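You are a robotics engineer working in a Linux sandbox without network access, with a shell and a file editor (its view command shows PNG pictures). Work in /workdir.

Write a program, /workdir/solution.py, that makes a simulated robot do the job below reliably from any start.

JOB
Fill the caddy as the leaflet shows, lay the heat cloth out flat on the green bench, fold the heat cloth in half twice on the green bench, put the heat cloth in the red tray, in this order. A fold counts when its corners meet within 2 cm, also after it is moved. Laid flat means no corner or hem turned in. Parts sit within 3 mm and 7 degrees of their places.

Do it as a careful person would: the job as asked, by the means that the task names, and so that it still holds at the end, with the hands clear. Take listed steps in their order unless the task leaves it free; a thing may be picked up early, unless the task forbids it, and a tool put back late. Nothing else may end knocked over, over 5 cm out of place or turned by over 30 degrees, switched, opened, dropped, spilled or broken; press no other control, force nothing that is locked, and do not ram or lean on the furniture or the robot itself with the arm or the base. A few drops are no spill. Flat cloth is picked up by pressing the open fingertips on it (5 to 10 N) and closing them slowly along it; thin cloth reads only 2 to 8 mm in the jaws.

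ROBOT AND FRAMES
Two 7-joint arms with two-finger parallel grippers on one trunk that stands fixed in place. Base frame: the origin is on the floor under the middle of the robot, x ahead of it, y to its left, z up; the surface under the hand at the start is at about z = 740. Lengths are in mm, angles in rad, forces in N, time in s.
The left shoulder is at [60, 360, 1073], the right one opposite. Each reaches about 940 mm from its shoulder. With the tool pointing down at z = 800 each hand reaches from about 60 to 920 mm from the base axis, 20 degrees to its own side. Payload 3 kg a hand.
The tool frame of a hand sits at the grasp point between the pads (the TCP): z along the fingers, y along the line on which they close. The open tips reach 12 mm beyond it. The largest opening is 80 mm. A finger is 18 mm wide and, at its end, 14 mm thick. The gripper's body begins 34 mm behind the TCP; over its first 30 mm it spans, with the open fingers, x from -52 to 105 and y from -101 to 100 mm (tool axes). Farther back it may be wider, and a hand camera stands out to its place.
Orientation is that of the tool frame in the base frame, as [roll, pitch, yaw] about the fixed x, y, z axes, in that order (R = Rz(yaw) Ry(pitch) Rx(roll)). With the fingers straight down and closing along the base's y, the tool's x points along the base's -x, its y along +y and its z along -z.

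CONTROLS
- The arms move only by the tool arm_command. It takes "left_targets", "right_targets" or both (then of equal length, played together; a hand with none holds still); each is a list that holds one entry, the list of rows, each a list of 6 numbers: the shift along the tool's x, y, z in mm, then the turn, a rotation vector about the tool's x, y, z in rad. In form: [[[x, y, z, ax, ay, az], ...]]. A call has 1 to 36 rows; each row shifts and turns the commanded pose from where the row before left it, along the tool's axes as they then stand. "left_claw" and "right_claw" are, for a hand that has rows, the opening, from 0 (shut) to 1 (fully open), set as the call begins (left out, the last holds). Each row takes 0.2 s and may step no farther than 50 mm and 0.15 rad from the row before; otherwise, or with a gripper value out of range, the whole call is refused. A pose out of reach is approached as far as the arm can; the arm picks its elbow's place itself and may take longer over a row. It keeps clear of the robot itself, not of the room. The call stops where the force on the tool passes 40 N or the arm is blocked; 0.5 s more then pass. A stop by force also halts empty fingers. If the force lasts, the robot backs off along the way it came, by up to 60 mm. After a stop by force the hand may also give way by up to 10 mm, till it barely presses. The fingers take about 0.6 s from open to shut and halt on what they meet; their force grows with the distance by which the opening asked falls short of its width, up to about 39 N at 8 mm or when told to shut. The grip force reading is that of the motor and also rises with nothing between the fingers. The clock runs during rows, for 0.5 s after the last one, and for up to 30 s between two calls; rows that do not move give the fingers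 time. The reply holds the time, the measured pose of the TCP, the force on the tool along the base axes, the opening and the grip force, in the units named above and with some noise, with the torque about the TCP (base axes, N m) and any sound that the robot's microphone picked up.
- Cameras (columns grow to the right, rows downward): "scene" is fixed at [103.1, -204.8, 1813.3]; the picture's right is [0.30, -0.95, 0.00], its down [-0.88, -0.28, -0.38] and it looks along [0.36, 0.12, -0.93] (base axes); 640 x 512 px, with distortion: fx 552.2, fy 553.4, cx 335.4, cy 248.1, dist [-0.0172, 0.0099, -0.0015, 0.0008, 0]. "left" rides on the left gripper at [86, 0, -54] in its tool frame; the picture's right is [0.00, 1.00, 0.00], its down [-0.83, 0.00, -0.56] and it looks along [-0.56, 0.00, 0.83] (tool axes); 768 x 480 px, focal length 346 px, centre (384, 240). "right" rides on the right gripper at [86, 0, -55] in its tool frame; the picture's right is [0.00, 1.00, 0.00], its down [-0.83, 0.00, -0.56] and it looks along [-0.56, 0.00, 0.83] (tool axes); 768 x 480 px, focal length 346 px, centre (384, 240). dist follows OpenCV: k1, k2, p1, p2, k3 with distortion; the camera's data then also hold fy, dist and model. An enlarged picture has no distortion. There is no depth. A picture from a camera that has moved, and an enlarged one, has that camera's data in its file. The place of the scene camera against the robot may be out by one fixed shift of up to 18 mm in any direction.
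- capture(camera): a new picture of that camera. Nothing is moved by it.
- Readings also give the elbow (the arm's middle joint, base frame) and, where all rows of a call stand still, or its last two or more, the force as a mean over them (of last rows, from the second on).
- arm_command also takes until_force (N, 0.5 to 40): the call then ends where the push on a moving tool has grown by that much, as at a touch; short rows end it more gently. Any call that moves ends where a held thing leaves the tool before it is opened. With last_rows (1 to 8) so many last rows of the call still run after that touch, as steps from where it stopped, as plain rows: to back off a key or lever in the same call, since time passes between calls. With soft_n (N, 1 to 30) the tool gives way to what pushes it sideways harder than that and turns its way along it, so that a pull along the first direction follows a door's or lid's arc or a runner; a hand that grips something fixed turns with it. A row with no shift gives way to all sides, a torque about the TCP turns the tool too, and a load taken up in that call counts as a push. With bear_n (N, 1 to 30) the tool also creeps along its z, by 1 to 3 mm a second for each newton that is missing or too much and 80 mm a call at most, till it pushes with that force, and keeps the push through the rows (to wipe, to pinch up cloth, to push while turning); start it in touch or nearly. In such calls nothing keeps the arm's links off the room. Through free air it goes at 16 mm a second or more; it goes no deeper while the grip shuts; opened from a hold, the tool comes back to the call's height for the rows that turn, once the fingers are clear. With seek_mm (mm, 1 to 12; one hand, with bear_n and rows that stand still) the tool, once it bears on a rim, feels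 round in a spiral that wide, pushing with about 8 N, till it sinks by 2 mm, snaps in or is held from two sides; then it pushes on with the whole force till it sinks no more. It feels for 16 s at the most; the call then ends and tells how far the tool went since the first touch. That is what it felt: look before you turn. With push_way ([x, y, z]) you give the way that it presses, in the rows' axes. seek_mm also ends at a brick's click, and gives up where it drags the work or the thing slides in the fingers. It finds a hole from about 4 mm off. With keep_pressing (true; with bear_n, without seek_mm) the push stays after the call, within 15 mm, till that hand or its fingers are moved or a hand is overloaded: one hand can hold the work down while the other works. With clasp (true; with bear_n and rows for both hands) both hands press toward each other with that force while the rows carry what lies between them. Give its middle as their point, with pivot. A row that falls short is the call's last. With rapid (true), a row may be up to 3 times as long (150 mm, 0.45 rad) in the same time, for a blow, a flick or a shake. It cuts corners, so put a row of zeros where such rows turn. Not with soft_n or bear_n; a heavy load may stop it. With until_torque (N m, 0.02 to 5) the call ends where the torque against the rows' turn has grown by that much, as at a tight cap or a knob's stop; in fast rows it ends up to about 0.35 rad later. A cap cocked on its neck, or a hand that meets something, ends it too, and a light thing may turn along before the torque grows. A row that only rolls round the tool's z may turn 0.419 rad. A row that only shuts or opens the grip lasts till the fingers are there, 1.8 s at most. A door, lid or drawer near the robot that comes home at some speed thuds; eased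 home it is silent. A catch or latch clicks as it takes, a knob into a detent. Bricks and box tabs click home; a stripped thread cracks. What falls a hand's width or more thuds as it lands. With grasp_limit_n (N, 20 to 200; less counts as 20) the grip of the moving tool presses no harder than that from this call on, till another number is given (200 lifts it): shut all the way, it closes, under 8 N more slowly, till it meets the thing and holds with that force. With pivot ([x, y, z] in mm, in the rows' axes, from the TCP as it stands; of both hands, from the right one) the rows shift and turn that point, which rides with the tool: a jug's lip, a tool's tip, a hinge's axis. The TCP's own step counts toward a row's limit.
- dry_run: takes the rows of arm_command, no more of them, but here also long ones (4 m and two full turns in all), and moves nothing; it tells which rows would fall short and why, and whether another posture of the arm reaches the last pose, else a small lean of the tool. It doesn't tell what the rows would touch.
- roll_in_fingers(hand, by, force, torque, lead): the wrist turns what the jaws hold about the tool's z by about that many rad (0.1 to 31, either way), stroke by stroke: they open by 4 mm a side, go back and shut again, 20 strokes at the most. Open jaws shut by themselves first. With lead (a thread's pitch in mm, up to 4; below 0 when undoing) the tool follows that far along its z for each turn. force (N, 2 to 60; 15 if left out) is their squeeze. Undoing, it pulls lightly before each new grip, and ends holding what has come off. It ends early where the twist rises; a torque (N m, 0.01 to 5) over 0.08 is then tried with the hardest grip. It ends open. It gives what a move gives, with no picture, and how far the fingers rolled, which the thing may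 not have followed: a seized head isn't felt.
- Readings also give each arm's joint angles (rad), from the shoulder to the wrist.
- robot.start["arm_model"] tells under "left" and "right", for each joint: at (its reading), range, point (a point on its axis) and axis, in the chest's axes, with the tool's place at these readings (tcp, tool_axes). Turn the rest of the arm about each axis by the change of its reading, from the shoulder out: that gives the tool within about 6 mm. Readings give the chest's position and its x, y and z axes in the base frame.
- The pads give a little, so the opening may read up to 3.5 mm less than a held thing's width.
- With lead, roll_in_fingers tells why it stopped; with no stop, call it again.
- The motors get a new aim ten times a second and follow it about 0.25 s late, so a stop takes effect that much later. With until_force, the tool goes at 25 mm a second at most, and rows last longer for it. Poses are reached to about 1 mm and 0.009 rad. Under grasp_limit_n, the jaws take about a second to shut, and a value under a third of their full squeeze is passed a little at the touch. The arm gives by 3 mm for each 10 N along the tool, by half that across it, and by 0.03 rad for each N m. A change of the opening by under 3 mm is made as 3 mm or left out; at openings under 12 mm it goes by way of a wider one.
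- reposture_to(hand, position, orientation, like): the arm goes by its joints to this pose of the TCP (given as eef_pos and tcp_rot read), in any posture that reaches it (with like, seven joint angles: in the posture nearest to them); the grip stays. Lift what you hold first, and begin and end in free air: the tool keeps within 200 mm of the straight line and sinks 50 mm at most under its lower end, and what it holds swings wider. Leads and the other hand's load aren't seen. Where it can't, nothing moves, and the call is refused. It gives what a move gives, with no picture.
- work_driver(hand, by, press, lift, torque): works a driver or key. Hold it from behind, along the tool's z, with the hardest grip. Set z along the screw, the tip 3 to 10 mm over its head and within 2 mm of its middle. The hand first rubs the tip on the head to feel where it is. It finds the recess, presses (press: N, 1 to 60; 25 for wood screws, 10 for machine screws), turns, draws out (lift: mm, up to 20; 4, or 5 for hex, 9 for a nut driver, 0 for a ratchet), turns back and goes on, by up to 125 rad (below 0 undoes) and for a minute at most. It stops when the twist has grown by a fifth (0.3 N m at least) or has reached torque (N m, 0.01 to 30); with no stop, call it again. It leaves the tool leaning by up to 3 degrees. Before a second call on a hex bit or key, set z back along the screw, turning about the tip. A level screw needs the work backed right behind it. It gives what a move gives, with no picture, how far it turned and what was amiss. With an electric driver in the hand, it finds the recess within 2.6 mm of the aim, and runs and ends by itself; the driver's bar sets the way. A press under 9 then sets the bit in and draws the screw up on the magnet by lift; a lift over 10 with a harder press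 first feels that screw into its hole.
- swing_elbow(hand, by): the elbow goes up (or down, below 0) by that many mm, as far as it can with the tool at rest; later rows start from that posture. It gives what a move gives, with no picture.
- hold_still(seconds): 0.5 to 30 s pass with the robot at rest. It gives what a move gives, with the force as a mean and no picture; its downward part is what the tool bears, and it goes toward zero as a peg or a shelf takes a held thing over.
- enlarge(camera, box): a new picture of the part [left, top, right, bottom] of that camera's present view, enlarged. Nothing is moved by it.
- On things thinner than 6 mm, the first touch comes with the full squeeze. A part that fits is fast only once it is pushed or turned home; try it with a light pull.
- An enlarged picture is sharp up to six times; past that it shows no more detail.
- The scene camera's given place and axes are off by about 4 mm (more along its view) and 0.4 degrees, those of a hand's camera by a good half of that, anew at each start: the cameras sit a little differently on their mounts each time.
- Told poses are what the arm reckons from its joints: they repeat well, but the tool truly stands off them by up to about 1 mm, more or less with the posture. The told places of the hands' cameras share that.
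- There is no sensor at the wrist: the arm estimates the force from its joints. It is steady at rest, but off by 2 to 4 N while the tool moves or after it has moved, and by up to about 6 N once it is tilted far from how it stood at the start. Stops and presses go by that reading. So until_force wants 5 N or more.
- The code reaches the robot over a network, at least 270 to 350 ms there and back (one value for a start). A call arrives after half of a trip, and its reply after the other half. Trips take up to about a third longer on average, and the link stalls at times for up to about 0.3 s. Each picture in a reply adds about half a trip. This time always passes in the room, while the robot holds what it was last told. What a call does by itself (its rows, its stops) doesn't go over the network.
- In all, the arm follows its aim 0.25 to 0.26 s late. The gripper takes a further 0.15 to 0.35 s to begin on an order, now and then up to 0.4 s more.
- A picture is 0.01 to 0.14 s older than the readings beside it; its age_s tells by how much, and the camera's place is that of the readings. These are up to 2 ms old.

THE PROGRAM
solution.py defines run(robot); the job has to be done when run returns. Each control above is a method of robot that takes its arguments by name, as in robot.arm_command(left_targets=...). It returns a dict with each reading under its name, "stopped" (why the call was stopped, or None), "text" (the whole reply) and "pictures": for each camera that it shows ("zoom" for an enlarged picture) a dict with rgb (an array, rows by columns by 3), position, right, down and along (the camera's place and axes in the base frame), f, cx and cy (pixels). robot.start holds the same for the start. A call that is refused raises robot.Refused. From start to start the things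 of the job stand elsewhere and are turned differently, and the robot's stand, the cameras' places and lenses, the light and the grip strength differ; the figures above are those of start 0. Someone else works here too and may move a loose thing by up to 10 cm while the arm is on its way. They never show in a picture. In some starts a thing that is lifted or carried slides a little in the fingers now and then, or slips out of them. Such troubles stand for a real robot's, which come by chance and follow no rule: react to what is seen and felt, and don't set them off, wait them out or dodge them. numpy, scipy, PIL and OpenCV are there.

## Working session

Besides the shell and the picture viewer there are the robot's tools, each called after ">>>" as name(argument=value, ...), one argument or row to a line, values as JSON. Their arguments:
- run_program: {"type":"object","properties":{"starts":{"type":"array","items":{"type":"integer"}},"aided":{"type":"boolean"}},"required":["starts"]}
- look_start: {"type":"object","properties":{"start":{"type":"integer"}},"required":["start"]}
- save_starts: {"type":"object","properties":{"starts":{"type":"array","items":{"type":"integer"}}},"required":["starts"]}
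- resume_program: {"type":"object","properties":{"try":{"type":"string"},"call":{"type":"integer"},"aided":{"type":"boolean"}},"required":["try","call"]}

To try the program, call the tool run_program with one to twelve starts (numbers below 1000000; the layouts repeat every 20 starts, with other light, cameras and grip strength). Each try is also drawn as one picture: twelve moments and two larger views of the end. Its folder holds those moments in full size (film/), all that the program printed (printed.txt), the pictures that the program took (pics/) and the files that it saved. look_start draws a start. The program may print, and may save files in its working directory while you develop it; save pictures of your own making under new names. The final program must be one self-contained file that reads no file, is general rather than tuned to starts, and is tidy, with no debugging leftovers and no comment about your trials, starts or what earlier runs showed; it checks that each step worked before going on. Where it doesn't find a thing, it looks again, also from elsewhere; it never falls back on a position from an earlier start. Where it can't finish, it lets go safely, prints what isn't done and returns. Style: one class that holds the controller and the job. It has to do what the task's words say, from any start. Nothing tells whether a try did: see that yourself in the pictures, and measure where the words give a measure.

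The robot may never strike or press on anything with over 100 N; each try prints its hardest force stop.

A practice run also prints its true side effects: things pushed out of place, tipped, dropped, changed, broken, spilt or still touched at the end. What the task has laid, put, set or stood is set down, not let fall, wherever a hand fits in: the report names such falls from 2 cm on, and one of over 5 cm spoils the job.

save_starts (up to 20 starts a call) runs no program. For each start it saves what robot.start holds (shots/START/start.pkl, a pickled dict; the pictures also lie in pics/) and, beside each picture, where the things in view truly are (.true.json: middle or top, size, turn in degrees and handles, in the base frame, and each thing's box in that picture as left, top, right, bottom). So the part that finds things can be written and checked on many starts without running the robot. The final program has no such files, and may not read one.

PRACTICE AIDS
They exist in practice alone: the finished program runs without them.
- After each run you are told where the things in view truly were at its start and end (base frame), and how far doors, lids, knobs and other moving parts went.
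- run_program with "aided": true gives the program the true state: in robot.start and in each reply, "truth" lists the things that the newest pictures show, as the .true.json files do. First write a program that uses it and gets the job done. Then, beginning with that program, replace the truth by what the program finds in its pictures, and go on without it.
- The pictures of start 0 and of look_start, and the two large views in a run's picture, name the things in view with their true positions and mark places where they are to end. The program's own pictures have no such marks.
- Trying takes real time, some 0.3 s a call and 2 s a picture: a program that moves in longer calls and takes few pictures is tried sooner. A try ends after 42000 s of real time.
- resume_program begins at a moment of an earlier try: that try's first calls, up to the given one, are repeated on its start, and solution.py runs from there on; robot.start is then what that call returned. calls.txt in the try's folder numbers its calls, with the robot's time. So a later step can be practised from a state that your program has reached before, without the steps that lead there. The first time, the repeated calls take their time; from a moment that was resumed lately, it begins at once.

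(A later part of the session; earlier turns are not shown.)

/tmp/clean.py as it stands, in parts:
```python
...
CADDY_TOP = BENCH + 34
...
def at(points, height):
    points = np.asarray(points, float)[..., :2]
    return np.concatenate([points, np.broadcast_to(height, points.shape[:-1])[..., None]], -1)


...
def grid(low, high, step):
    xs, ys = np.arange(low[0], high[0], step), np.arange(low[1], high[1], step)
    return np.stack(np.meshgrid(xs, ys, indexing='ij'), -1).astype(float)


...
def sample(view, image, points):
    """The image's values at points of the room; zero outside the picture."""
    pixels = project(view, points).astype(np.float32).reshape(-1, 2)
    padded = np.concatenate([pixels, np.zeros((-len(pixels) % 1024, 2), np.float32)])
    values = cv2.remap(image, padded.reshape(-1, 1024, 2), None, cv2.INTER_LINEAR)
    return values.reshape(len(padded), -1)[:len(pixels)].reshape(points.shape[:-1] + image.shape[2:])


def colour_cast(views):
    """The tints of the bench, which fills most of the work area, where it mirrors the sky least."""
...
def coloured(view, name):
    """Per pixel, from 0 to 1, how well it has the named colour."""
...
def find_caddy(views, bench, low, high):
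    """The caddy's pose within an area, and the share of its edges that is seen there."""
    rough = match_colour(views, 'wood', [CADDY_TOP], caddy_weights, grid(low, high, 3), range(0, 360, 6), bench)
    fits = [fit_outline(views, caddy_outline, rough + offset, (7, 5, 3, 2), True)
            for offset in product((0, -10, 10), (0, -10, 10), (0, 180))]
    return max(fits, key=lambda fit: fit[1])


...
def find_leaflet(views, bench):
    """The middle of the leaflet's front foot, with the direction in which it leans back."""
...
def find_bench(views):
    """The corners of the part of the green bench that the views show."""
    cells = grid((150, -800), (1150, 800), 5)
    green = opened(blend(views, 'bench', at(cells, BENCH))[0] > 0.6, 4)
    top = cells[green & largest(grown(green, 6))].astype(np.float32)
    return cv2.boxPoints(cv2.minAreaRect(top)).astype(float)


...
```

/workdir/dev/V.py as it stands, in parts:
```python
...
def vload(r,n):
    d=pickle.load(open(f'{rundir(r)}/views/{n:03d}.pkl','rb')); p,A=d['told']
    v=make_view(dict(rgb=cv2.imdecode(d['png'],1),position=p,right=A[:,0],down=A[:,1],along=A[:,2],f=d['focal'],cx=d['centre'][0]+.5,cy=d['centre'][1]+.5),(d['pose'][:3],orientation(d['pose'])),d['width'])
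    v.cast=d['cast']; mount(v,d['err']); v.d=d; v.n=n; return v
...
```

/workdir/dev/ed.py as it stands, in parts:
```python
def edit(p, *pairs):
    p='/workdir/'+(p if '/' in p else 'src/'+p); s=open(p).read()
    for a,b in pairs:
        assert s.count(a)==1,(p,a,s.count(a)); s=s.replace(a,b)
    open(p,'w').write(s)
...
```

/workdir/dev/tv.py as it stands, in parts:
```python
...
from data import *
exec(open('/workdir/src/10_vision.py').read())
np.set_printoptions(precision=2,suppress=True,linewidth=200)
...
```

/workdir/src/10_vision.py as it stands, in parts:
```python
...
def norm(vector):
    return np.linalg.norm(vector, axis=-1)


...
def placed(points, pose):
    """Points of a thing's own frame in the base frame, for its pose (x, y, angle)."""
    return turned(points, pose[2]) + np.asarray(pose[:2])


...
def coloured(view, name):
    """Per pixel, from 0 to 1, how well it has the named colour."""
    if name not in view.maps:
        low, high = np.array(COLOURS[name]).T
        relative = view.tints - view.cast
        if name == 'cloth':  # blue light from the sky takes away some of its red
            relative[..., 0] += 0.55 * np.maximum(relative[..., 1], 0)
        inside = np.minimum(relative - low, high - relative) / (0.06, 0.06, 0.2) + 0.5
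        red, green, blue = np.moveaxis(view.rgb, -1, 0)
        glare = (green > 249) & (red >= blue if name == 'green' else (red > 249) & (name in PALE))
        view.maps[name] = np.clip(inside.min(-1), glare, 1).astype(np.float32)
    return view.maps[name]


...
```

```bash
cd /workdir && cat > dev/CF.py <<'E'
import sys; sys.path.insert(0,'/workdir/dev')
from V import *
r='168_start550'
views=[vload(r,n) for n in range(1,7)]
c=colour_cast(views)
for v in views: v.cast=c; v.maps={}
bench=find_bench(views); lf=find_leaflet(views,bench); print(bench,lf,c)
print(find_caddy(views,bench,(220,-250),(900,720)))
print(find_caddy(views,bench,(350,280),(590,520)))
pts=at(grid((440,370),(500,420),5),CADDY_TOP)
for v in views:
    s=sample(v,v.free,pts)>0.99
    if s.any(): print(np.median(sample(v,v.tints,pts)[s]-c,0), np.median(sample(v,v.rgb,pts)[s],0), sample(v,coloured(v,'wood'),pts)[s].mean())
E
python dev/CF.py; cat dev/ed.py; cat dev/layout_runs.txt; ls -d runs/*/views | wc -l; df -h /workdir | tail -1
```

```text
[[ 220. -570.]
 [ 920. -570.]
 [ 920.  605.]
 [ 220.  605.]] [610. 370.   2.] [-0.14 -0.21  5.17]
(array([649.57, 241.69, 455.69]), 0.12269398629372097)
(array([468.22, 397.29, 447.58]), 0.5339960944434582)
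[ 0.26 -0.21  0.27] [254.13 224.03 143.44] 0.017980166
[ 0.18 -0.15  0.35] [254.41 244.41 164.29] 0.09724944
[ 0.27 -0.19  0.26] [254.08 222.51 146.74] 0.06648975
[ 0.18 -0.17  0.35] [254.61 245.45 162.83] 0.028856268
[ 0.31 -0.16  0.2 ] [254.42 209.87 140.55] 0.19998927
[ 0.37 -0.19  0.14] [254.12 197.36 131.25] 0.50844663
def edit(p, *pairs):
    p='/workdir/'+(p if '/' in p else 'src/'+p); s=open(p).read()
    for a,b in pairs:
        assert s.count(a)==1,(p,a,s.count(a)); s=s.replace(a,b)
    open(p,'w').write(s)
def between(p, a, b, new):
    p='/workdir/'+(p if '/' in p else 'src/'+p); s=open(p).read(); i=s.index(a); j=s.index(b,i+1) if b else len(s)
    open(p,'w').write(s[:i]+new+s[j:])
133_start240 132_start221 133_start242 133_start243 133_start244 123_start205 132_start226 133_start247 123_start208 123_start209 132_start230 132_start231 133_start252 132_start233 132_start234 132_start235 107_start176 133_start257 133_start258 133_start259 405
/dev/vda        252G   28G   54G  35% /
```

```bash
cd /workdir && grep -n "def stowing_plans" -A45 src/35_cloth_plans.py; sed -n 60,95p src/60_cloth.py; cat dev/run_all.py dev/run_lab4.py
```

```text
401:def stowing_plans(foot, outward, angle, tray, sunk):
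402-    """Ways for the right hand to take the folded cloth by a fin, and to draw it into the tray, best first.
403-
404-    The outer finger goes lower than the inner one; to sweep up a fin that has sunk, down to the bench.
405-    """
406-    plans = []
407-    for turn in range(-450, 451, 180):
408-        grip = tool_pose(foot, BENCH + 17.5, bearing(outward) + turn)
409-        starts = np.array([grip + np.r_[outward * out, -1.5 - roll / 4, 0, 0, roll * np.sign(wrap(turn))]
410-                           for out, roll in ((7, 3 + 3 * sunk), (3, 3 + 3 * sunk), (1, 0))])
411-        path = stowing_path(grip, angle, tray)
412-        for start in starts[clearance(starts, 46, tray_points(tray)) > 2][:1]:
413-            plans.append(Record(poses={'right': start}, paths={'right': path}, grip=grip,
414-                                pinches={'right': Record(place=foot, along=bearing(outward) + 90, opening=46)},
415-                                cost=strain('right', path).max() + 0.3 * np.abs(path[:, 3] - 45).max()))
416-    return sorted(plans, key=lambda plan: plan.cost)[:2]
417-
418-
419-def resting_places(room_at, area, angles, wish):
420-    """Poses near a wish at which the points of an area have room, best first; early angles are liked better."""
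421-    centres = grid((310, -330), (800, 200), 20).reshape(-1, 2)
422-    found = []
423-    for rank, angle in enumerate(angles):
424-        room = room_at(centres[:, None] + turned(area, angle)).min(1)
425-        costs = 0.1 * norm(centres - wish) + 2 * rank + np.interp(room, (-200, 15, 35, 70), (700, 40, 8, 0))
426-        found += [(cost, np.append(centre, angle)) for cost, centre in zip(costs, centres)]
427-    return [pose for _, pose in sorted(found, key=lambda each: each[0])[:250]]
428-
429-
430-def work_square(room_at, points):
431-    """The pose at which the spread cloth has most room while both hands reach its corners."""
432-    centres = grid((330, -330), (800, 200), 10).reshape(-1, 2)
433-    area = np.vstack([ring(1.0, 56, square=True)[0], grid((-1, -1), (1.1, 1.1), 0.4).reshape(-1, 2)]) * CLOTH / 2
434-    spots = {hand: np.array([(-1, y), (1, y)]) * (CLOTH / 2 - INSET) for hand, y in (('left', 1), ('right', -1))}
435-    found = []
436-    for angle in range(-30, 31, 5):
437-        room = room_at(centres[:, None] + turned(area, angle)).min(1)
438-        cost = 0.2 * abs(angle) + np.interp(room, (-200, 15, 35, 70), (700, 25, 5, 0))
439-        for hand, corners in spots.items():
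440-            level = norm(centres[:, None] + turned(corners, angle) - SHOULDERS[hand][:2])
441-            cost += 0.15 * np.maximum(level.max(1) - 680, 0) + 0.15 * np.maximum(350 - level.min(1), 0)
442-        found += [(cost[index], np.append(centres[index], angle)) for index in np.argsort(cost)[:40]]
443-
444-    def full_cost(candidate):
445-        cost, pose = candidate
446-        return cost + sum(min(bench_pose(hand, place, OUTWARD[hand] + pose[2], 0, 40, points)[1], 40)
        return cloth

    def has_cloth(self, hand):
        return 0.9 < self.width(hand) < 13

    def approach(self, plans):
        """Bring the open hands over the pinches of the first plan that the arms can follow.

        Gives that plan, with the hands' way back.
        """
        for hand in SHOULDERS:
            self.park(hand)
        for plan in plans:
            paths = {hand: self.way(hand, self.pose(hand), raised(pose, 880), 960) for hand, pose in plan.poses.items()}
            rows, onward = self.steps(paths, 40), getattr(plan, 'paths', plan.poses)
            if hands_apart(rows) and self.can_follow(
                    {hand: np.vstack([paths[hand], pose, onward[hand]]) for hand, pose in plan.poses.items()}):
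                plan.back = dict(zip(paths, self.steps(paths, 48)[::-1].swapaxes(0, 1)))
                if self.move(paths, opening={hand: pinch.opening for hand, pinch in plan.pinches.items()}, rest=1) and all(
                        map(self.unwind, paths)):
                    return plan
                for hand in SHOULDERS:
                    self.park(hand)
        return None

    def touch(self, poses, heights, step=15):
        """Lower hands over the cloth's heights to their poses on the bench, the last bit slowly."""
        def above(rises):
            return {hand: [pose + (0, 0, rise, 0, 0, 0) for rise in rises(hand)] for hand, pose in poses.items()}

        if not self.move(above(lambda hand: [8 + heights[hand]]), step=step):
            return False
        self.move(above(lambda hand: [4, 2.8, 1.8, 0.8, 0, -0.6, -1.2]), step=4, until_force=25)
        return True

    def pinch(self, poses, heights, force=7):

LIMIT = 1000
_see = Job.see_cloth
def _limited(self, place):
    if self.readings['t'] > LIMIT + getattr(self, 'grace', 0): raise Unfinished('dev time limit')
    return _see(self, place)
Job.see_cloth = _limited
_fs = Job.fold_and_stow
def _graced(self, cloth):
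    self.grace = 500; r = _fs(self, cloth); self.grace = 0; return r
Job.fold_and_stow = _graced
def body(job):
    try:
        job.fill_caddy(); save_state(job); job.note('CADDY DONE')
        job.tidy_cloth(); job.note('ALL DONE')
    finally: job.clear_hands()
def run(robot): guarded(Job(Spy(robot)), body)
# cloth-only lab: parts stay where they stand
_room = Job.room_at
def room_at(self, cells):
    r = _room(self, cells)
    for p in (self.loose if self.tray_home is not None else []): r = np.minimum(r, norm(cells - p.pose[:2]) - 25)
    return r
Job.room_at = room_at
def prepare(job):
    views = job.survey(); job.calibrate_camera()
    job.find_loose(views, list(TUBE_COLOURS + ('candle', 'candle', 'block', 'glue')))
    job.see_tray()
    for hand in SHOULDERS: job.align_camera(hand)
    job.see_tray()
    job.tray_home = job.tray; job.make_room(); save_state(job); job.note('ATTEMPT', 0)
def run(robot): guarded(Job(Spy(robot)), body)
START = int(os.getcwd().split('start')[-1]) if 'start' in os.getcwd() else 0
LIMIT = 430
_see = Job.see_cloth
def _limited(self, place):
    if self.readings['t'] > LIMIT + getattr(self, 'grace', 0): raise Unfinished('dev time limit')
    return _see(self, place)
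Job.see_cloth = _limited

DELTA = -35 if (START // 20 + START % 20) % 2 else 35
def lean_pose(station, twist, lean, delta):
    *place, rise, direction, tilt = station
    angles = Rotation.from_euler('YZY', (tilt, -2 * twist + delta * tilt / 80, lean - 45), degrees=True).as_euler('ZYX', degrees=True)
    return pose_with(FINGERTIP, at(place, BENCH + rise), tool_pose(place, 0, *angles + (direction, 0, 0)))
_drawing = drawing
def drawing(track, twist, lean):
    way = _drawing(track, twist, lean); way.stations = track; way.lean = lean
    way.lay = np.array([lean_pose(s, twist, lean, DELTA) for s in track]); return way
def hang(self, tag):
    X = _c4(self); I, B, A = self.inner, self.lower, {0, 1, 2, 3}
    if X is None:
        self.robot.capture(camera='right'); X = [np.array(t['own_corners']) for t in self.robot.last_truth if 'own_corners' in t][0]
    order = [list(s)[0] for s in ((A - I) & B, I & B, I - B, A - I - B)]
    p = self.pose('right'); X = X[order] - p[:3] - orientation(p).apply(FINGERTIP); side = X[:, :2] @ heading(180)
    self.note('hang', tag, X[:, 1].round().astype(int), side.round().astype(int), (X[:, 2] + 215).round().astype(int), self.width('right'), 'R', round((side[:2].sum() - side[2:].sum()) / 2.83, 1))
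_legs = Job.lead_in_legs
def legs_(self, paths, legs):
    if len(legs) != 5: return _legs(self, paths, legs)
    P = paths['right']; n = legs[2][0]; q = self.qplan; S = q.stations
    def go(a, b, step, rest): return self.lead({'right': P[a:b]}, step, rest)
    def to(*poses): return self.lead({'right': np.array(poses)}, 12, 3)
    if not (go(0, 2, 16, 0) and go(2, 3, 25, 6)): return False
    hang(self, 'top')
    to(lean_pose(S[0] + (0, 0, 0, 0, 24), q.twist, q.lean, 0)); hang(self, 't24')
    to(P[2]); hang(self, 't0')
    for d in (DELTA, -DELTA):
        mid = lean_pose(S[0] + (0, 0, 0, 0, 40), q.twist, q.lean, d)
        to(mid, lean_pose(S[1], q.twist, q.lean, d)); hang(self, f't80 {d}')
        to(mid, P[2]); hang(self, 'back')
    for l in (-20, 20):
        to(lean_pose(S[0], q.twist, q.lean + l, 0)); hang(self, f'lean {l}')
    to(P[2]); hang(self, 'back')
    if not go(3, 3 + n, 12, 2): return False
    hang(self, f'low {DELTA}')
    return go(3 + n, 15 + n, 15, 0) and go(15 + n, 20 + n, 4, 3)
Job.lead_in_legs = legs_
def body(job):
    prepare(job)
    cloth = job.spread_cloth(); job.grace = 500
    place = job.halve(cloth)
    if place is None: return
    cloth = job.see_folded(place, 2, 26, stroke=False)
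    place = cloth and job.quarter(cloth, place[2])
    if place is None or job.readings['t'] > 560: return
    cloth = job.see_cloth(place[:2]); job.report(cloth, 165, place[2])
    corners, twist = fit_quadrangle(cloth.outline), 45; angle = place[2]
    corner, outward = corners[(corners @ heading(angle)).argmax()], -side_toward(cloth, angle + twist)[1]
    foot = corner - heading(bearing(outward) - 2 * twist) * 19 - outward * 14
    job.rub(cloth, track(foot, outward, [(-10, 20), (-4, 8)] + pat(2, 4)), outward)
    for k in range(2):
        new = job.stow(cloth, place[2], True); job.qplan.place = new; job.stack('stowed')
        if norm((new - place)[:2]) > 90 or job.readings['t'] > 620: break
        cloth = job.see_cloth(place[:2])
```

```bash
cd /workdir && python - <<'E'
import sys; sys.path.insert(0,'dev')
from ed import *
edit('10_vision.py',
("""        relative = view.tints - view.cast
        if name == 'cloth':  # blue light from the sky takes away some of its red
            relative[..., 0] += 0.55 * np.maximum(relative[..., 1], 0)
        inside = np.minimum(relative - low, high - relative) / (0.06, 0.06, 0.2) + 0.5
        red, green, blue = np.moveaxis(view.rgb, -1, 0)
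""","""        relative = view.tints - view.cast
        red, green, blue = np.moveaxis(view.rgb, -1, 0)
        if name == 'cloth':  # blue light from the sky takes away some of its red
            relative[..., 0] += 0.55 * np.maximum(relative[..., 1], 0)
        if name == 'wood':  # in strong light its red is more than the camera can show
            relative[..., 0] += 0.22 * ((red > 249) & (relative[..., 0] < 0.45))
        inside = np.minimum(relative - low, high - relative) / (0.06, 0.06, 0.2) + 0.5
"""))
E
python dev/CF.py
cat > dev/CF2.py <<'E'
import sys; sys.path.insert(0,'/workdir/dev')
from V import *
from multiprocessing import Pool
import re
cv2.setNumThreads(1)
def f(d):
    r=d.split('/')[-2]
    try:
        views=[vload(r,n) for n in range(1,7)]
        if views[0].d['t']>20 or views[5].d['t']>60 or abs(views[5].d['pose'][2]-views[0].d['pose'][2])>100: return None
        c=colour_cast(views)
        for v in views: v.cast=c; v.maps={}
        bench=find_bench(views)
        p,s=find_caddy(views,bench,(220,-250),(900,720))
        red=np.median([np.median(sample(v,v.rgb,at(placed(grid((-70,-15),(70,-5),3),p),CADDY_TOP))[...,0]) for v in views])
        return int(r.split('start')[1]),r,p,s,red
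    except Exception as e: return None
D={}
for d in sorted(glob.glob('/workdir/runs/*/views'),key=lambda d:-int(d.split('/')[-2].split('_')[0])):
    m=re.search(r'start(\d+)',d)
    if m and os.path.exists(d+'/006.pkl'): D.setdefault(int(m.group(1)),[]).append(d)
L=[v[-1] for v in D.values()]
with Pool(os.cpu_count()) as P: R=[r for r in P.map(f,L) if r]
print(len(L),len(R))
for lay in range(20):
    Q=[r for r in R if r[0]%20==lay]
    if not Q: continue
    med=np.median([q[2][:2] for q in Q],0)
    print(lay,len(Q),med.round(),'min share %.2f'%min(q[3] for q in Q),[(q[1],q[2].round(),round(q[3],2)) for q in Q if norm(q[2][:2]-med)>15],[q[0] for q in Q if q[4]>250])
E
nproc; time python dev/CF2.py
```

```text
[[ 220. -570.]
 [ 920. -570.]
 [ 920.  605.]
 [ 220.  605.]] [610. 370.   2.] [-0.14 -0.21  5.17]
(array([468.02, 397.21,  87.92]), 0.5331859280609627)
(array([468.2 , 397.11,  87.97]), 0.5306202925982886)
[ 0.26 -0.21  0.27] [254.13 224.03 143.44] 0.71584857
[ 0.18 -0.15  0.35] [254.41 244.41 164.29] 0.6644914
[ 0.27 -0.19  0.26] [254.08 222.51 146.74] 0.7424837
[ 0.18 -0.17  0.35] [254.61 245.45 162.83] 0.63656306
[ 0.31 -0.16  0.2 ] [254.42 209.87 140.55] 0.76753694
[ 0.37 -0.19  0.14] [254.12 197.36 131.25] 0.7865268
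2
293 293
0 16 [435. 250.] min share 0.32 [] []
1 15 [623. 442.] min share 0.29 [] []
2 14 [597. 367.] min share 0.33 [] []
3 25 [456. 296.] min share 0.33 [] [343]
4 15 [451. 183.] min share 0.48 [] []
5 12 [530. 166.] min share 0.53 [] []
6 14 [446. 227.] min share 0.30 [] []
7 23 [425. 160.] min share 0.30 [] []
8 12 [493. 327.] min share 0.33 [] []
9 13 [580. 440.] min share 0.32 [] [389]
10 23 [470. 395.] min share 0.30 [] [550, 210, 150]
11 9 [476. 292.] min share 0.23 [] [131]
12 14 [473. 296.] min share 0.34 [] []
13 23 [435. 156.] min share 0.31 [] []
14 10 [508. 473.] min share 0.30 [] []
15 20 [396. 235.] min share 0.29 [] []
16 9 [521. 327.] min share 0.26 [] []
17 8 [512. 123.] min share 0.42 [] [137]
18 9 [498. 245.] min share 0.39 [] []
19 9 [578. 425.] min share 0.30 [] []
real	3m43.703s
user	6m58.218s
sys	0m12.939s
```

```bash
cd /workdir && cat src/35_cloth_plans.py | sed -n 1,75p; sed -n 300,400p src/35_cloth_plans.py; grep -n "def height_near" -A8 src/*.py
```

```text
# ---------------------------------------------------------------- planning for the cloth
# A pinch has a place, an opening, and the direction along which it raises a ridge of cloth.

FINGERTIP = np.array([0.0, 0.0, 12.0])
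HANG = 1120.0   # height from which the cloth hangs free
STAND = 160.0   # x of the front of the robot's own stand


def hem_pinch(cloth, hold, side):
    """The pinch that takes a hold by its hem ahead (side 1) or back (-1). It is worth more on flat cloth.

    One fingertip stands on the bench, and the other draws the hem up against it.
    """
    hem = hold.hems[int(side < 0)]
    inward = across(hem) * side
    place = hold.place + hem * (hold.angle < 125) * (INSET + max(90 - hold.angle, 0) / 3)
    edge = (cloth.outline - place) @ np.transpose([hem, inward])
    place = place + inward * (15 + 18 * hold.deep + edge[(np.abs(edge) < (11, 6)).all(1), 1].min(initial=0))
    under = place + grid((-7, -7), (8, 30), 7).reshape(-1, 2) @ [hem, inward]
    heights = np.where(value_at(cloth, cloth.mask, under) > 0.5, value_at(cloth, cloth.heights, under), 25)
    return Record(place=place, along=bearing(hem), opening=39 + 3 * hold.deep, roll=0.0 if hold.deep else 2.0 * side, kind='corner' if hold.angle < 125 else 'hem',
                  worth=hold.worth * np.interp(np.percentile(heights, 70), (5, 12, 25), (1, 0.7, 0.3)))


def hand_points(pose):
    """Points on the bulky parts of a hand."""
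    body = [(x, y, -z) for x in (-27, 27) for y in range(-100, 101, 25) for z in (35, 100)]
    rest = [(x, 0, -z) for x in (-52, 106) for z in (48, 100)] + [(*point, -180) for point in ring(58, 12)[0]]
    return pose[:3] + orientation(pose).apply(body + rest)


def hands_apart(rows):
    """Whether the hands keep clear of each other in each row of their poses."""
    return all(clearance(one, 80, hand_points(other))[0] > 18 for row in rows for one, other in combinations(row, 2))


def crowding(poses):
    """By how much a hand lacks room from the other arm."""
    return sum(max(200 - norm(np.linspace(SHOULDERS[hand][:2], pose[:2], 12)[:-2] - poses[OTHER[hand]][:2]).min(), 0)
               for hand, pose in poses.items() if OTHER[hand] in poses)


def bench_poses(hand, place, yaw, roll, opening, points, liked=0.0):
    """The poses with the fingertips on the bench that are in reach and clear, with their costs.

    The best, with room and near the pitch that is liked, come first.
    """
    poses = np.array([
        pose_with(FINGERTIP, at(place, BENCH + np.abs(np.sin(np.radians([pitch, roll]))) @ (9, opening / 2 + 12)),
                  tool_pose(place, 0, yaw, pitch, roll)) for pitch in (0, -8, 8, -16, 16, -24, 24, 32)])
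    poses = poses[np.maximum(strain(hand, poses), strain(hand, raised(poses, 900))) < 0]
    rooms = clearance(poses, opening, points[norm(points[:, :2] - place) < 300], closing=True) if len(poses) else []
    return sorted(((pose, 0.25 * abs(pose[4] - liked) + 0.7 * max(15 - room, 0))
                   for pose, room in zip(poses, rooms) if room > 5), key=lambda each: each[1])


def bench_pose(*arguments):
    """The best of these poses, or None, with its cost."""
    return next(iter(bench_poses(*arguments)), (None, np.inf))


def air_pose(hand, place, height, yaw, wish=(0, 0)):
    """A pose in the air, with its pitch and roll as near to a wish as the arm's reach allows."""
    leans = sorted(product(range(-40, 41, 10), repeat=2), key=lambda lean: np.hypot(*lean))
    poses = np.array([tool_pose(place, height, yaw, *np.add(wish, lean)) for lean in leans])
    return poses[np.maximum(strain(hand, poses), 0).argmin()]


def room_along(path, opening, points):
    """How near the hand comes to any of the points on its way through the poses."""
    return clearance(np.linspace(path[:-1], path[1:], 8).reshape(-1, 6), opening, points).min()


def drawing_twist(bench):
    """How far to the left of its way the second crease faces while the cloth is drawn. The way bends to that side."""
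    return -45 if bench[:, 0].min() - STAND > 100 else 45


def drawing_track(edge, descent, run, turn):
    """Stations (x, y, rise, direction, tilt) that draw a hanging cloth up over the bench's edge at a pose.

    After a descent (ahead, rise, tilt) they run across the bench and turn, with the cloth trailing like a cart.
    """
    skew, turns = 55 * np.sign(turn), np.linspace(0, turn, 8)
    arc = (run, 0) - 183 * np.sign(turn) * across(heading(skew + turns) - heading(skew))
    stations = np.array([(ahead, 0, rise, 0, tilt) for ahead, rise, tilt in descent + [(140, 16, 0)]]
                        + [(*place, 28, angle, 0) for place, angle in zip(arc, turns)]
                        + [(*arc[-1] + heading(turn) * 6, 27, turn, 0)])
    return np.column_stack([placed(stations[:, :2], edge), stations[:, 2:] + (0, edge[2], 0)])


def drawing_tracks(bench, tray, room_at):
    """Tracks over an edge of the bench that end with the cloth pointing at the tray, with their costs.

    Where the robot's stand leaves no room at the front edge, they go over the right one.
    There the hand tilts, so as to reach out under the hand rail.
    """
    front, right = bench.min(0)
    if drawing_twist(bench) < 0:
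        out = -min(60, (front - STAND) / 2)
        descent = [(out, 265, 0), (out, 130, 0), (out, 31, 0), (out + 15, 16, 0), (20, 16, 0)]
        lanes = (480, 70), (440, 70), (400, 70), (370, 70), (345, 65), (330, 60), (315, 55), (300, 50)
        tracks = [(abs(beside - 400) / 20 - 0.5 * turn - 0.3 * run, drawing_track((front, tray[1] + beside, 0), descent, run, -turn))
                  for beside, turn in lanes for run in (325, 295, 265)]
    else:
        descent = [(130, 265, 0), (50, 255, 80), (-58, 240, 80), (-58, 178, 80), (-100, 140, 60), (-80, 80, 38),
                   (-45, 35, 24), (-10, 22, 18), (50, 16, 0)]
        tracks = [(-0.1 * (behind + run) - 0.5 * turn, drawing_track((tray[0] + behind, right, 90), descent, run, turn))
                  for behind in (320, 290, 260) for run, turn in ((505, 110), (470, 110), (450, 100), (420, 90))]
    diamond = turned(ring(CLOTH / 4, 16, square=True)[0], 45) - (100, 0)
    return [(cost + max(10 - min(room_at(placed(diamond, pose)).min() for pose in track[-10:, [0, 1, 3]]), 0), track)
            for cost, track in tracks]


def drawing(track, twist, lean):
    """The poses of a hand along a track, and those that then bend the held corner up into a fin.

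    The new crease faces a twist to the left of the way, and for the fin the hand turns to that.
    """
    end, angle = track[-1, :2], track[-1, 3]
    leans = Rotation.from_euler('YZY', [(tilt, -2 * twist, lean - 45) for tilt in track[:, 4]], degrees=True)
    lay = np.array([pose_with(FINGERTIP, at(place, BENCH + rise), tool_pose(place, 0, *angles + (direction, 0, 0)))
                    for (*place, rise, direction, _), angles in zip(track, leans.as_euler('ZYX', degrees=True))])
    bend = np.array([pose_with(FINGERTIP, at(end + heading(angle + twist) * ahead, BENCH + rise),
                               lay[-1] + np.r_[0, 0, 0, twist, 45, 0] * share)
                     for ahead, rise, share in ((4, 17, 0.25), (8, 10.4, 0.5), (8, 9.4, 0.75), (8, 8.4, 1), (5, 7.4, 1))])
    return Record(lay=lay, bend=bend, twist=twist, place=np.r_[end - heading(angle) * 88, angle])


def quartering_plans(middle, inward, twist, tracks, points):
    """Ways for the right hand to take a halved cloth by the middle of its crease and lead it along a track, best first.

    The hand begins with a lean away from the cloth, and turns by 45 degrees as it rises. So the cloth hangs flat,
    folded again, with all its corners lowest. Drawn over an edge, its layers stay taut and do not shift on each other.
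    """
    spot, plans = middle + inward * 17, []
    for lean, turns in product((22, 11, 33, 0), (0, 360)):
        pinch = pose_with(FINGERTIP, at(spot, BENCH + 3.4), tool_pose(spot, 0, bearing(-inward) + turns, lean))
        lift = pinch + [np.r_[inward * 30, 120, 0, -10, 0], np.r_[inward * 140, 265, 0, -45, 0]]
        if strain('right', np.vstack([pinch, raised(pinch, 900), lift])).max() > 0 or clearance(pinch, 42, points)[0] < 8:
            continue
        for cost, track in tracks:
            way = drawing(track, twist, lean)
            path = np.vstack([lift, way.lay, way.bend])
            slack = -strain('right', np.vstack([pinch, path])).max()
            if slack > 0:
                plans.append(Record(**vars(way), poses={'right': pinch}, paths={'right': path},
                                    pinches={'right': Record(place=spot, along=bearing(inward), opening=42)},
                                    cost=cost + 2 * abs(lean - 22) - min(slack, 40) / 2))
    return (plan for plan in sorted(plans, key=lambda plan: plan.cost)
            if room_along(np.vstack([plan.lay[-12:], plan.bend[1::3]]), 30, points) > 10)


def stowing_path(grip, angle, tray):
    """The way on which a hand draws the folded cloth, whose diagonal has an angle, square into the tray.

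    The cloth trails like a cart, and the hand turns with it. It never hangs, so its layers stay together.
    """
    knots = np.repeat(grip[:2] + grid((-240, -240), (241, 241), 20).reshape(-1, 2), 4, 0)
    corners = tray[2] + np.resize([-135, -45, 45, 135], len(knots))
    shares = np.linspace(0, 1, 21)[:, None, None]
    points = (1 - shares) ** 2 * grip[:2] + 2 * shares * (1 - shares) * knots + shares ** 2 * (tray[:2] + heading(corners) * 80)
    steps, turns, skews = np.diff(points, axis=0), [0 * corners], []
    for step in steps:
        skews.append(wrap(bearing(step.T) - angle - turns[-1]))
        turns.append(turns[-1] + np.degrees(np.sin(np.radians(skews[-1])) * norm(step) / 150))
    rises = np.minimum(3 + norm(points - grip[:2]), 60)
    paths = grip + np.dstack([points - grip[:2], rises, turns, 0 * points])
    costs = (np.abs(wrap(angle + turns[-1] - corners)) + 0.15 * np.abs(skews).max(0) + 0.02 * norm(steps).sum(0)
             + np.maximum(strain('right', paths.reshape(-1, 6)), 0).reshape(rises.shape).max(0))
    path = paths[1:, costs.argmin()]
    return np.vstack([path, path[-1] + np.r_[heading(corners[costs.argmin()]) * 22, -54, 0, 0, 0]])


src/30_cloth_vision.py:75:def height_near(cloth, place, radius, percentile=70):
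src/30_cloth_vision.py-76-    near = cloth.mask & (norm(cloth.cells - place) < radius)
src/30_cloth_vision.py-77-    return float(np.percentile(cloth.heights[near], percentile)) if near.any() else 0.0
src/30_cloth_vision.py-78-
src/30_cloth_vision.py-79-
src/30_cloth_vision.py-80-def meeting(first, second):
src/30_cloth_vision.py-81-    """Where two lines meet, each given by a point and a direction."""
src/30_cloth_vision.py-82-    normal = across(second[1])
src/30_cloth_vision.py-83-    slope = first[1] @ normal
```

```bash
cd /workdir; cat dev/S2.sh; cat dev/hooks.py
```

```text
#!/bin/bash
# S2.sh RUN : one compact line per start
for d in /workdir/runs/$1_start*; do python - $d <<'P'
import sys,re
L=open(sys.argv[1]+'/log.txt').read().split('\n'); o=[]
for l in L:
    m=re.match(r'\[(\d+)\] (\S+) ?(.*)',l)
    if not m: continue
    t,k,r=m.groups()
    if k=='CADDY': o.append(f'C{t}')
    elif k=='ATTEMPT': o.append(f'|{t}:')
    elif k=='kinds': o.append('h'+''.join(x[0] for x in re.findall(r"'(corner|hem)'",r)))
    elif k=='rubbed': o.append('r')
    elif k=='cloth' and ')' in r:
        s=float(re.findall(r'([\d.]+)\)\)$',r)[0]) if re.findall(r'([\d.]+)\)\)$',r) else 0
        if 0.6<s<0.9 or (s<=0.6 and not(0.49<s<0.56 or 0.24<s<0.29)): o.append(f'{s:.1f}'[1:])
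    elif k=='FOLDED': o.append(('H' if r.startswith('330') else 'Q')+('+' if 'True' in r else '-')+(re.findall(r'(\d+)\]\)$',r) or ['?'])[0])
    elif k=='move' and 'passed its limit' in r: o.append('!'+re.search(r'at (\d+) N',r)[1]+'N')
    elif k=='move' and 'ELBOW' not in r: o.append('!slip' if 'left the tool' in r else '!stop')
    elif k=='ALL': o.append(f'DONE{t}')
    elif k=='UNFINISHED': o.append('UNF '+r)
    elif k=='Traceback': o.append('CRASH')
print(sys.argv[1].split('start')[-1],' '.join(o))
P
done


# ---- dev hooks (not in the final file)
import os, pickle, time, traceback
np.set_printoptions(precision=2, suppress=True, linewidth=200)
def _note(self, *a):
    with open('log.txt', 'a') as f: f.write(f"[{self.readings['t']:.0f}] " + ' '.join(str(np.round(x, 2) if isinstance(x, (float, np.floating)) else x) for x in a).replace('array', '').replace('np.float64', '') + '\n')
Job.note = _note
def _trace(name, show=lambda s, r, a: ''):
    f = getattr(Job, name)
    def g(self, *a, **k):
        r = f(self, *a, **k); t = show(self, r, a)
        if t is not None: self.note(name, t)
        return r
    setattr(Job, name, g)
def _odd(s, r, a):
    extra = [l for l in s.readings['text'].split('\n') if not l.startswith(('t:', 'left_', 'right_', 'stops so far', 'chest', 'left joints', 'right joints'))]
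    if r is False and 'as much as was asked' not in str(extra): return (extra, [(h, s.pose(h).round(), np.atleast_2d(a[0][h])[-1].round()) for h in a[0]])
_trace('move', _odd)
_trace('can_follow', lambda s, r, a: None if r else 'no')
_trace('reset_posture')
_look = Job.look
def _keep(self, hand, *a, **k):
    v = _look(self, hand, *a, **k); self.nv = getattr(self, 'nv', 0) + 1
    os.makedirs('views', exist_ok=True)
    pickle.dump(dict(png=cv2.imencode('.png', v.rgb.astype(np.uint8))[1], hand=hand, told=v.told, focal=v.focal, centre=v.centre, cast=v.cast, err=self.cameras[hand].error,
                     pose=self.pose(hand), poses={h: self.pose(h) for h in SHOULDERS}, width=self.width(hand), t=self.readings['t'], truth=getattr(self.robot, 'last_truth', None),
                     known={k: getattr(self, k, None) for k in ('caddy', 'leaflet', 'bench', 'tray')}), open(f'views/{self.nv:03d}.pkl', 'wb'))
    return v
Job.look = _keep
class Spy:
    def __init__(s, robot): s.r = robot; s.last_truth = None; s.Refused = robot.Refused; s.start = robot.start
    def __getattr__(s, n):
        f = getattr(s.r, n)
        def g(**k):
            r = f(**k)
            if n in ('capture', 'enlarge') and r.get('truth') is not None: s.last_truth = r['truth']
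            if 'left_eef_pos' in r and n not in ('capture', 'enlarge'):
                ex = [l[:200] for l in r['text'].split('\n') if l and not l.startswith(('t:', 'left_', 'right_', 'stops so far', 'chest', 'left joints', 'right joints'))]
                a = {q: (len(v[0]) if 'targets' in q else round(v * 80, 1) if 'claw' in q else v) for q, v in k.items()}
                with open('trace.txt', 'a') as o: o.write(f"{r['t']:.1f} {n[:5]} {a} " + ' | '.join(f"{np.round(r[h + '_eef_pos'], 1).tolist()} w{r[h + '_gripper_width']} g{r[h + '_finger_force']} F{np.round(r[h + '_wrist_force']).astype(int).tolist()} q{np.round(r[h + '_joint angles'], 1).tolist()} e{np.round(r[h + '_elbow']).astype(int).tolist()}" for h in ('left', 'right')) + f' {ex}\n')
            return r
        return g
def ortho(cloth):
    pts = at(cloth.cells, BENCH + np.where(cloth.mask, cv2.GaussianBlur(cloth.heights, (0, 0), 2), 1.5))
    v = cloth.views[-1]; im = sample(v, v.rgb, pts); free = sample(v, v.free, pts) > 0.99
    for v in cloth.views[:-1]:
        im[~free] = sample(v, v.rgb, pts)[~free]; free |= sample(v, v.free, pts) > 0.99
    im = im * 170 / np.percentile(im[cloth.mask].max(-1), 80)
    return np.ascontiguousarray(np.clip(im, 0, 255).astype(np.uint8)[::-1, ::-1])
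def _show(self, cloth, plan, tag=''):
    os.makedirs('steps', exist_ok=True); self.ns = getattr(self, 'ns', 0) + 1
    im = ortho(cloth); n = im.shape[0]
    px = lambda p: tuple(int(round(n - 1 - a)) for a in ((np.asarray(p)[:2] - cloth.cells[0, 0]) / 1.25)[::-1])
    truth = [t for t in (getattr(self.robot, 'last_truth', None) or []) if 'own_corners' in t]
    pickle.dump(dict(cloth={k: v for k, v in vars(cloth).items() if k not in ('views', 'cells')}, origin=cloth.cells[0, 0], shape=cloth.cells.shape, im=cv2.imencode('.jpg', im, [1, 95])[1], truth=truth and truth[0],
                     plan=plan, view=self.nv, t=self.readings['t'], known={k: getattr(self, k, None) for k in ('caddy', 'leaflet', 'bench', 'tray', 'square')}), open(f'steps/{self.ns:02d}.pkl', 'wb'))
    for t in truth:
        for i, c in enumerate(t['own_corners']): cv2.circle(im, px(c), 3, (0, 255, 255), -1); cv2.putText(im, str(i), px(np.array(c[:2]) + (4, -4)), 0, 0.6, (0, 255, 255), 2)
    for hand, p in (plan.pinches.items() if plan else []):
        d = across(heading(p.along)) * p.opening / 2
        cv2.line(im, px(p.place - d), px(p.place + d), (255, 0, 255) if hand == 'left' else (255, 255, 0), 2)
    if hasattr(plan, 'track'):
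        cv2.arrowedLine(im, px(plan.track[0]), px(plan.track[-1]), (255, 0, 255) if plan.hand == 'left' else (255, 255, 0), 2)
        for h, p in plan.pinches.items(): cv2.circle(im, px(p.place), 6, (255, 0, 255) if h == 'left' else (255, 255, 0), 1)
    cv2.putText(im, f"{self.ns} t{self.readings['t']:.0f} {cloth.share:.2f} {tag}", (4, 20), 0, 0.7, (255, 255, 255), 2)
    cv2.imwrite(f'steps/{self.ns:02d}.png', im[..., ::-1])
    self.note('STEP', self.ns, truth and np.round(truth[0]['own_corners']).tolist(), plan and {h: (p.round(), round(plan.pinches[h].opening)) for h, p in plan.poses.items()})
Job.show = _show
def save_state(job): pickle.dump({k: v for k, v in vars(job).items() if k not in ('robot', 'readings')}, open('state.pkl', 'wb'))
def restore(robot, src):
    job = Job(Spy(robot)); n = os.getcwd().split('start')[-1]
    vars(job).update(pickle.load(open(f'/workdir/runs/{src}_start{n}/state.pkl', 'rb'))); job.nv = job.ns = 0; job.parking['right'][1] = max(job.tray[1] - 60, -480)
    return job
def guarded(job, f):
    try: f(job)
    except Unfinished as e: job.note('UNFINISHED', e)
    except Exception: job.note(traceback.format_exc()); print('CRASH')
    job.note('end')
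def corners_now(job):
    job.robot.capture(camera='left')
    t = [t for t in job.robot.last_truth if 'own_corners' in t]
    return np.array(t[0]['own_corners']) if t else None
_trace('grip', lambda s, r, a: (s.readings['stopped'], [(h, s.pose(h)[:3], s.force(h), s.width(h)) for h in a[0]]) if s.readings['stopped'] else None)
def _truth(self):
    t = [t for t in (self.robot.capture(camera='scene').get('truth') or []) if 'own_corners' in t] if self.robot.start.get('truth') else []
    if not t: return None
    c = np.array(t[0]['own_corners']); d = sorted(round(float(norm(a - b))) for a, b in combinations(c, 2))
    if d[-1] < 120 or d[1] < 60: return (c - c[0] * (1, 1, 0) - (0, 0, 741)).astype(int).tolist() if d[-1] < 120 else '', d[-1:] if d[-1] < 120 else d[:2]
    return c.astype(int).tolist(), d
Job.truth = _truth
def _c4(self):
    t = [t for t in (self.robot.capture(camera='scene').get('truth') or []) if 'own_corners' in t] if self.robot.start.get('truth') else []
    return np.array(t[0]['own_corners']) if t else None
def _mark(self, name, direction, plan=None):
    X = _c4(self); self.qplan = plan; self.draws = 0
    if X is not None: setattr(self, name, set(np.argsort(X[:, :2] @ heading(direction))[2:].tolist())); return getattr(self, name)
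Job.mark = _mark
def _stack(self, aside):
    plan = self.qplan; X = _c4(self); self.draws = getattr(self, 'draws', 0) + 1
    if X is None: return
    I, B, A = self.inner, self.lower, {0, 1, 2, 3}
    try: order = [list(s)[0] for s in ((A - I) & B, I & B, I - B, A - I - B)]
    except IndexError: order = [0, 1, 2, 3]
    h, = plan.poses; X = X[order]; self.D = max(norm(a - b) for a, b in combinations(X, 2)); z = X[:, 2] - 741; X = X - X[1]
    a, tw = plan.place[2], plan.twist; self.D2 = max(norm((a - b)[:2]) for a, b in combinations(X, 2))
    self.note('stack', aside, round(tw), (-X[:, :2] @ heading(a + tw)).round().astype(int), (-X[:, :2] @ heading(a - tw)).round().astype(int), z.astype(int), round(self.D), round(self.D2), self.width(h))
Job.stack = _stack
def _elbow(s, r, a):
    low = [(h, np.round(s.readings[h + '_elbow']), s.pose(h).round()) for h in a[0] if s.readings.get(h + '_elbow', [0, 0, 1e4])[2] < 1150]
    if low and s.readings['t'] > getattr(s, 'te', 0): s.te = s.readings['t'] + 30; return 'ELBOW', low
_trace('move', _elbow)
def _report(self, cloth, length, crease):
    corners, tips, _ = find_corners(cloth); sides = np.sort(side_lengths(corners))
    self.note('FOLDED', length, is_oblong(cloth, length), sides.round(), [c.height for c in loose_corners(cloth, crease)], self.truth()); self.show(cloth, None, f'{sides.round()}')
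Job.report = _report
_spread = Job.spread_cloth
def _attempt(self):
    self.note('ATTEMPT', 0); c = _spread(self); save_state(self); return c
Job.spread_cloth = _attempt
```

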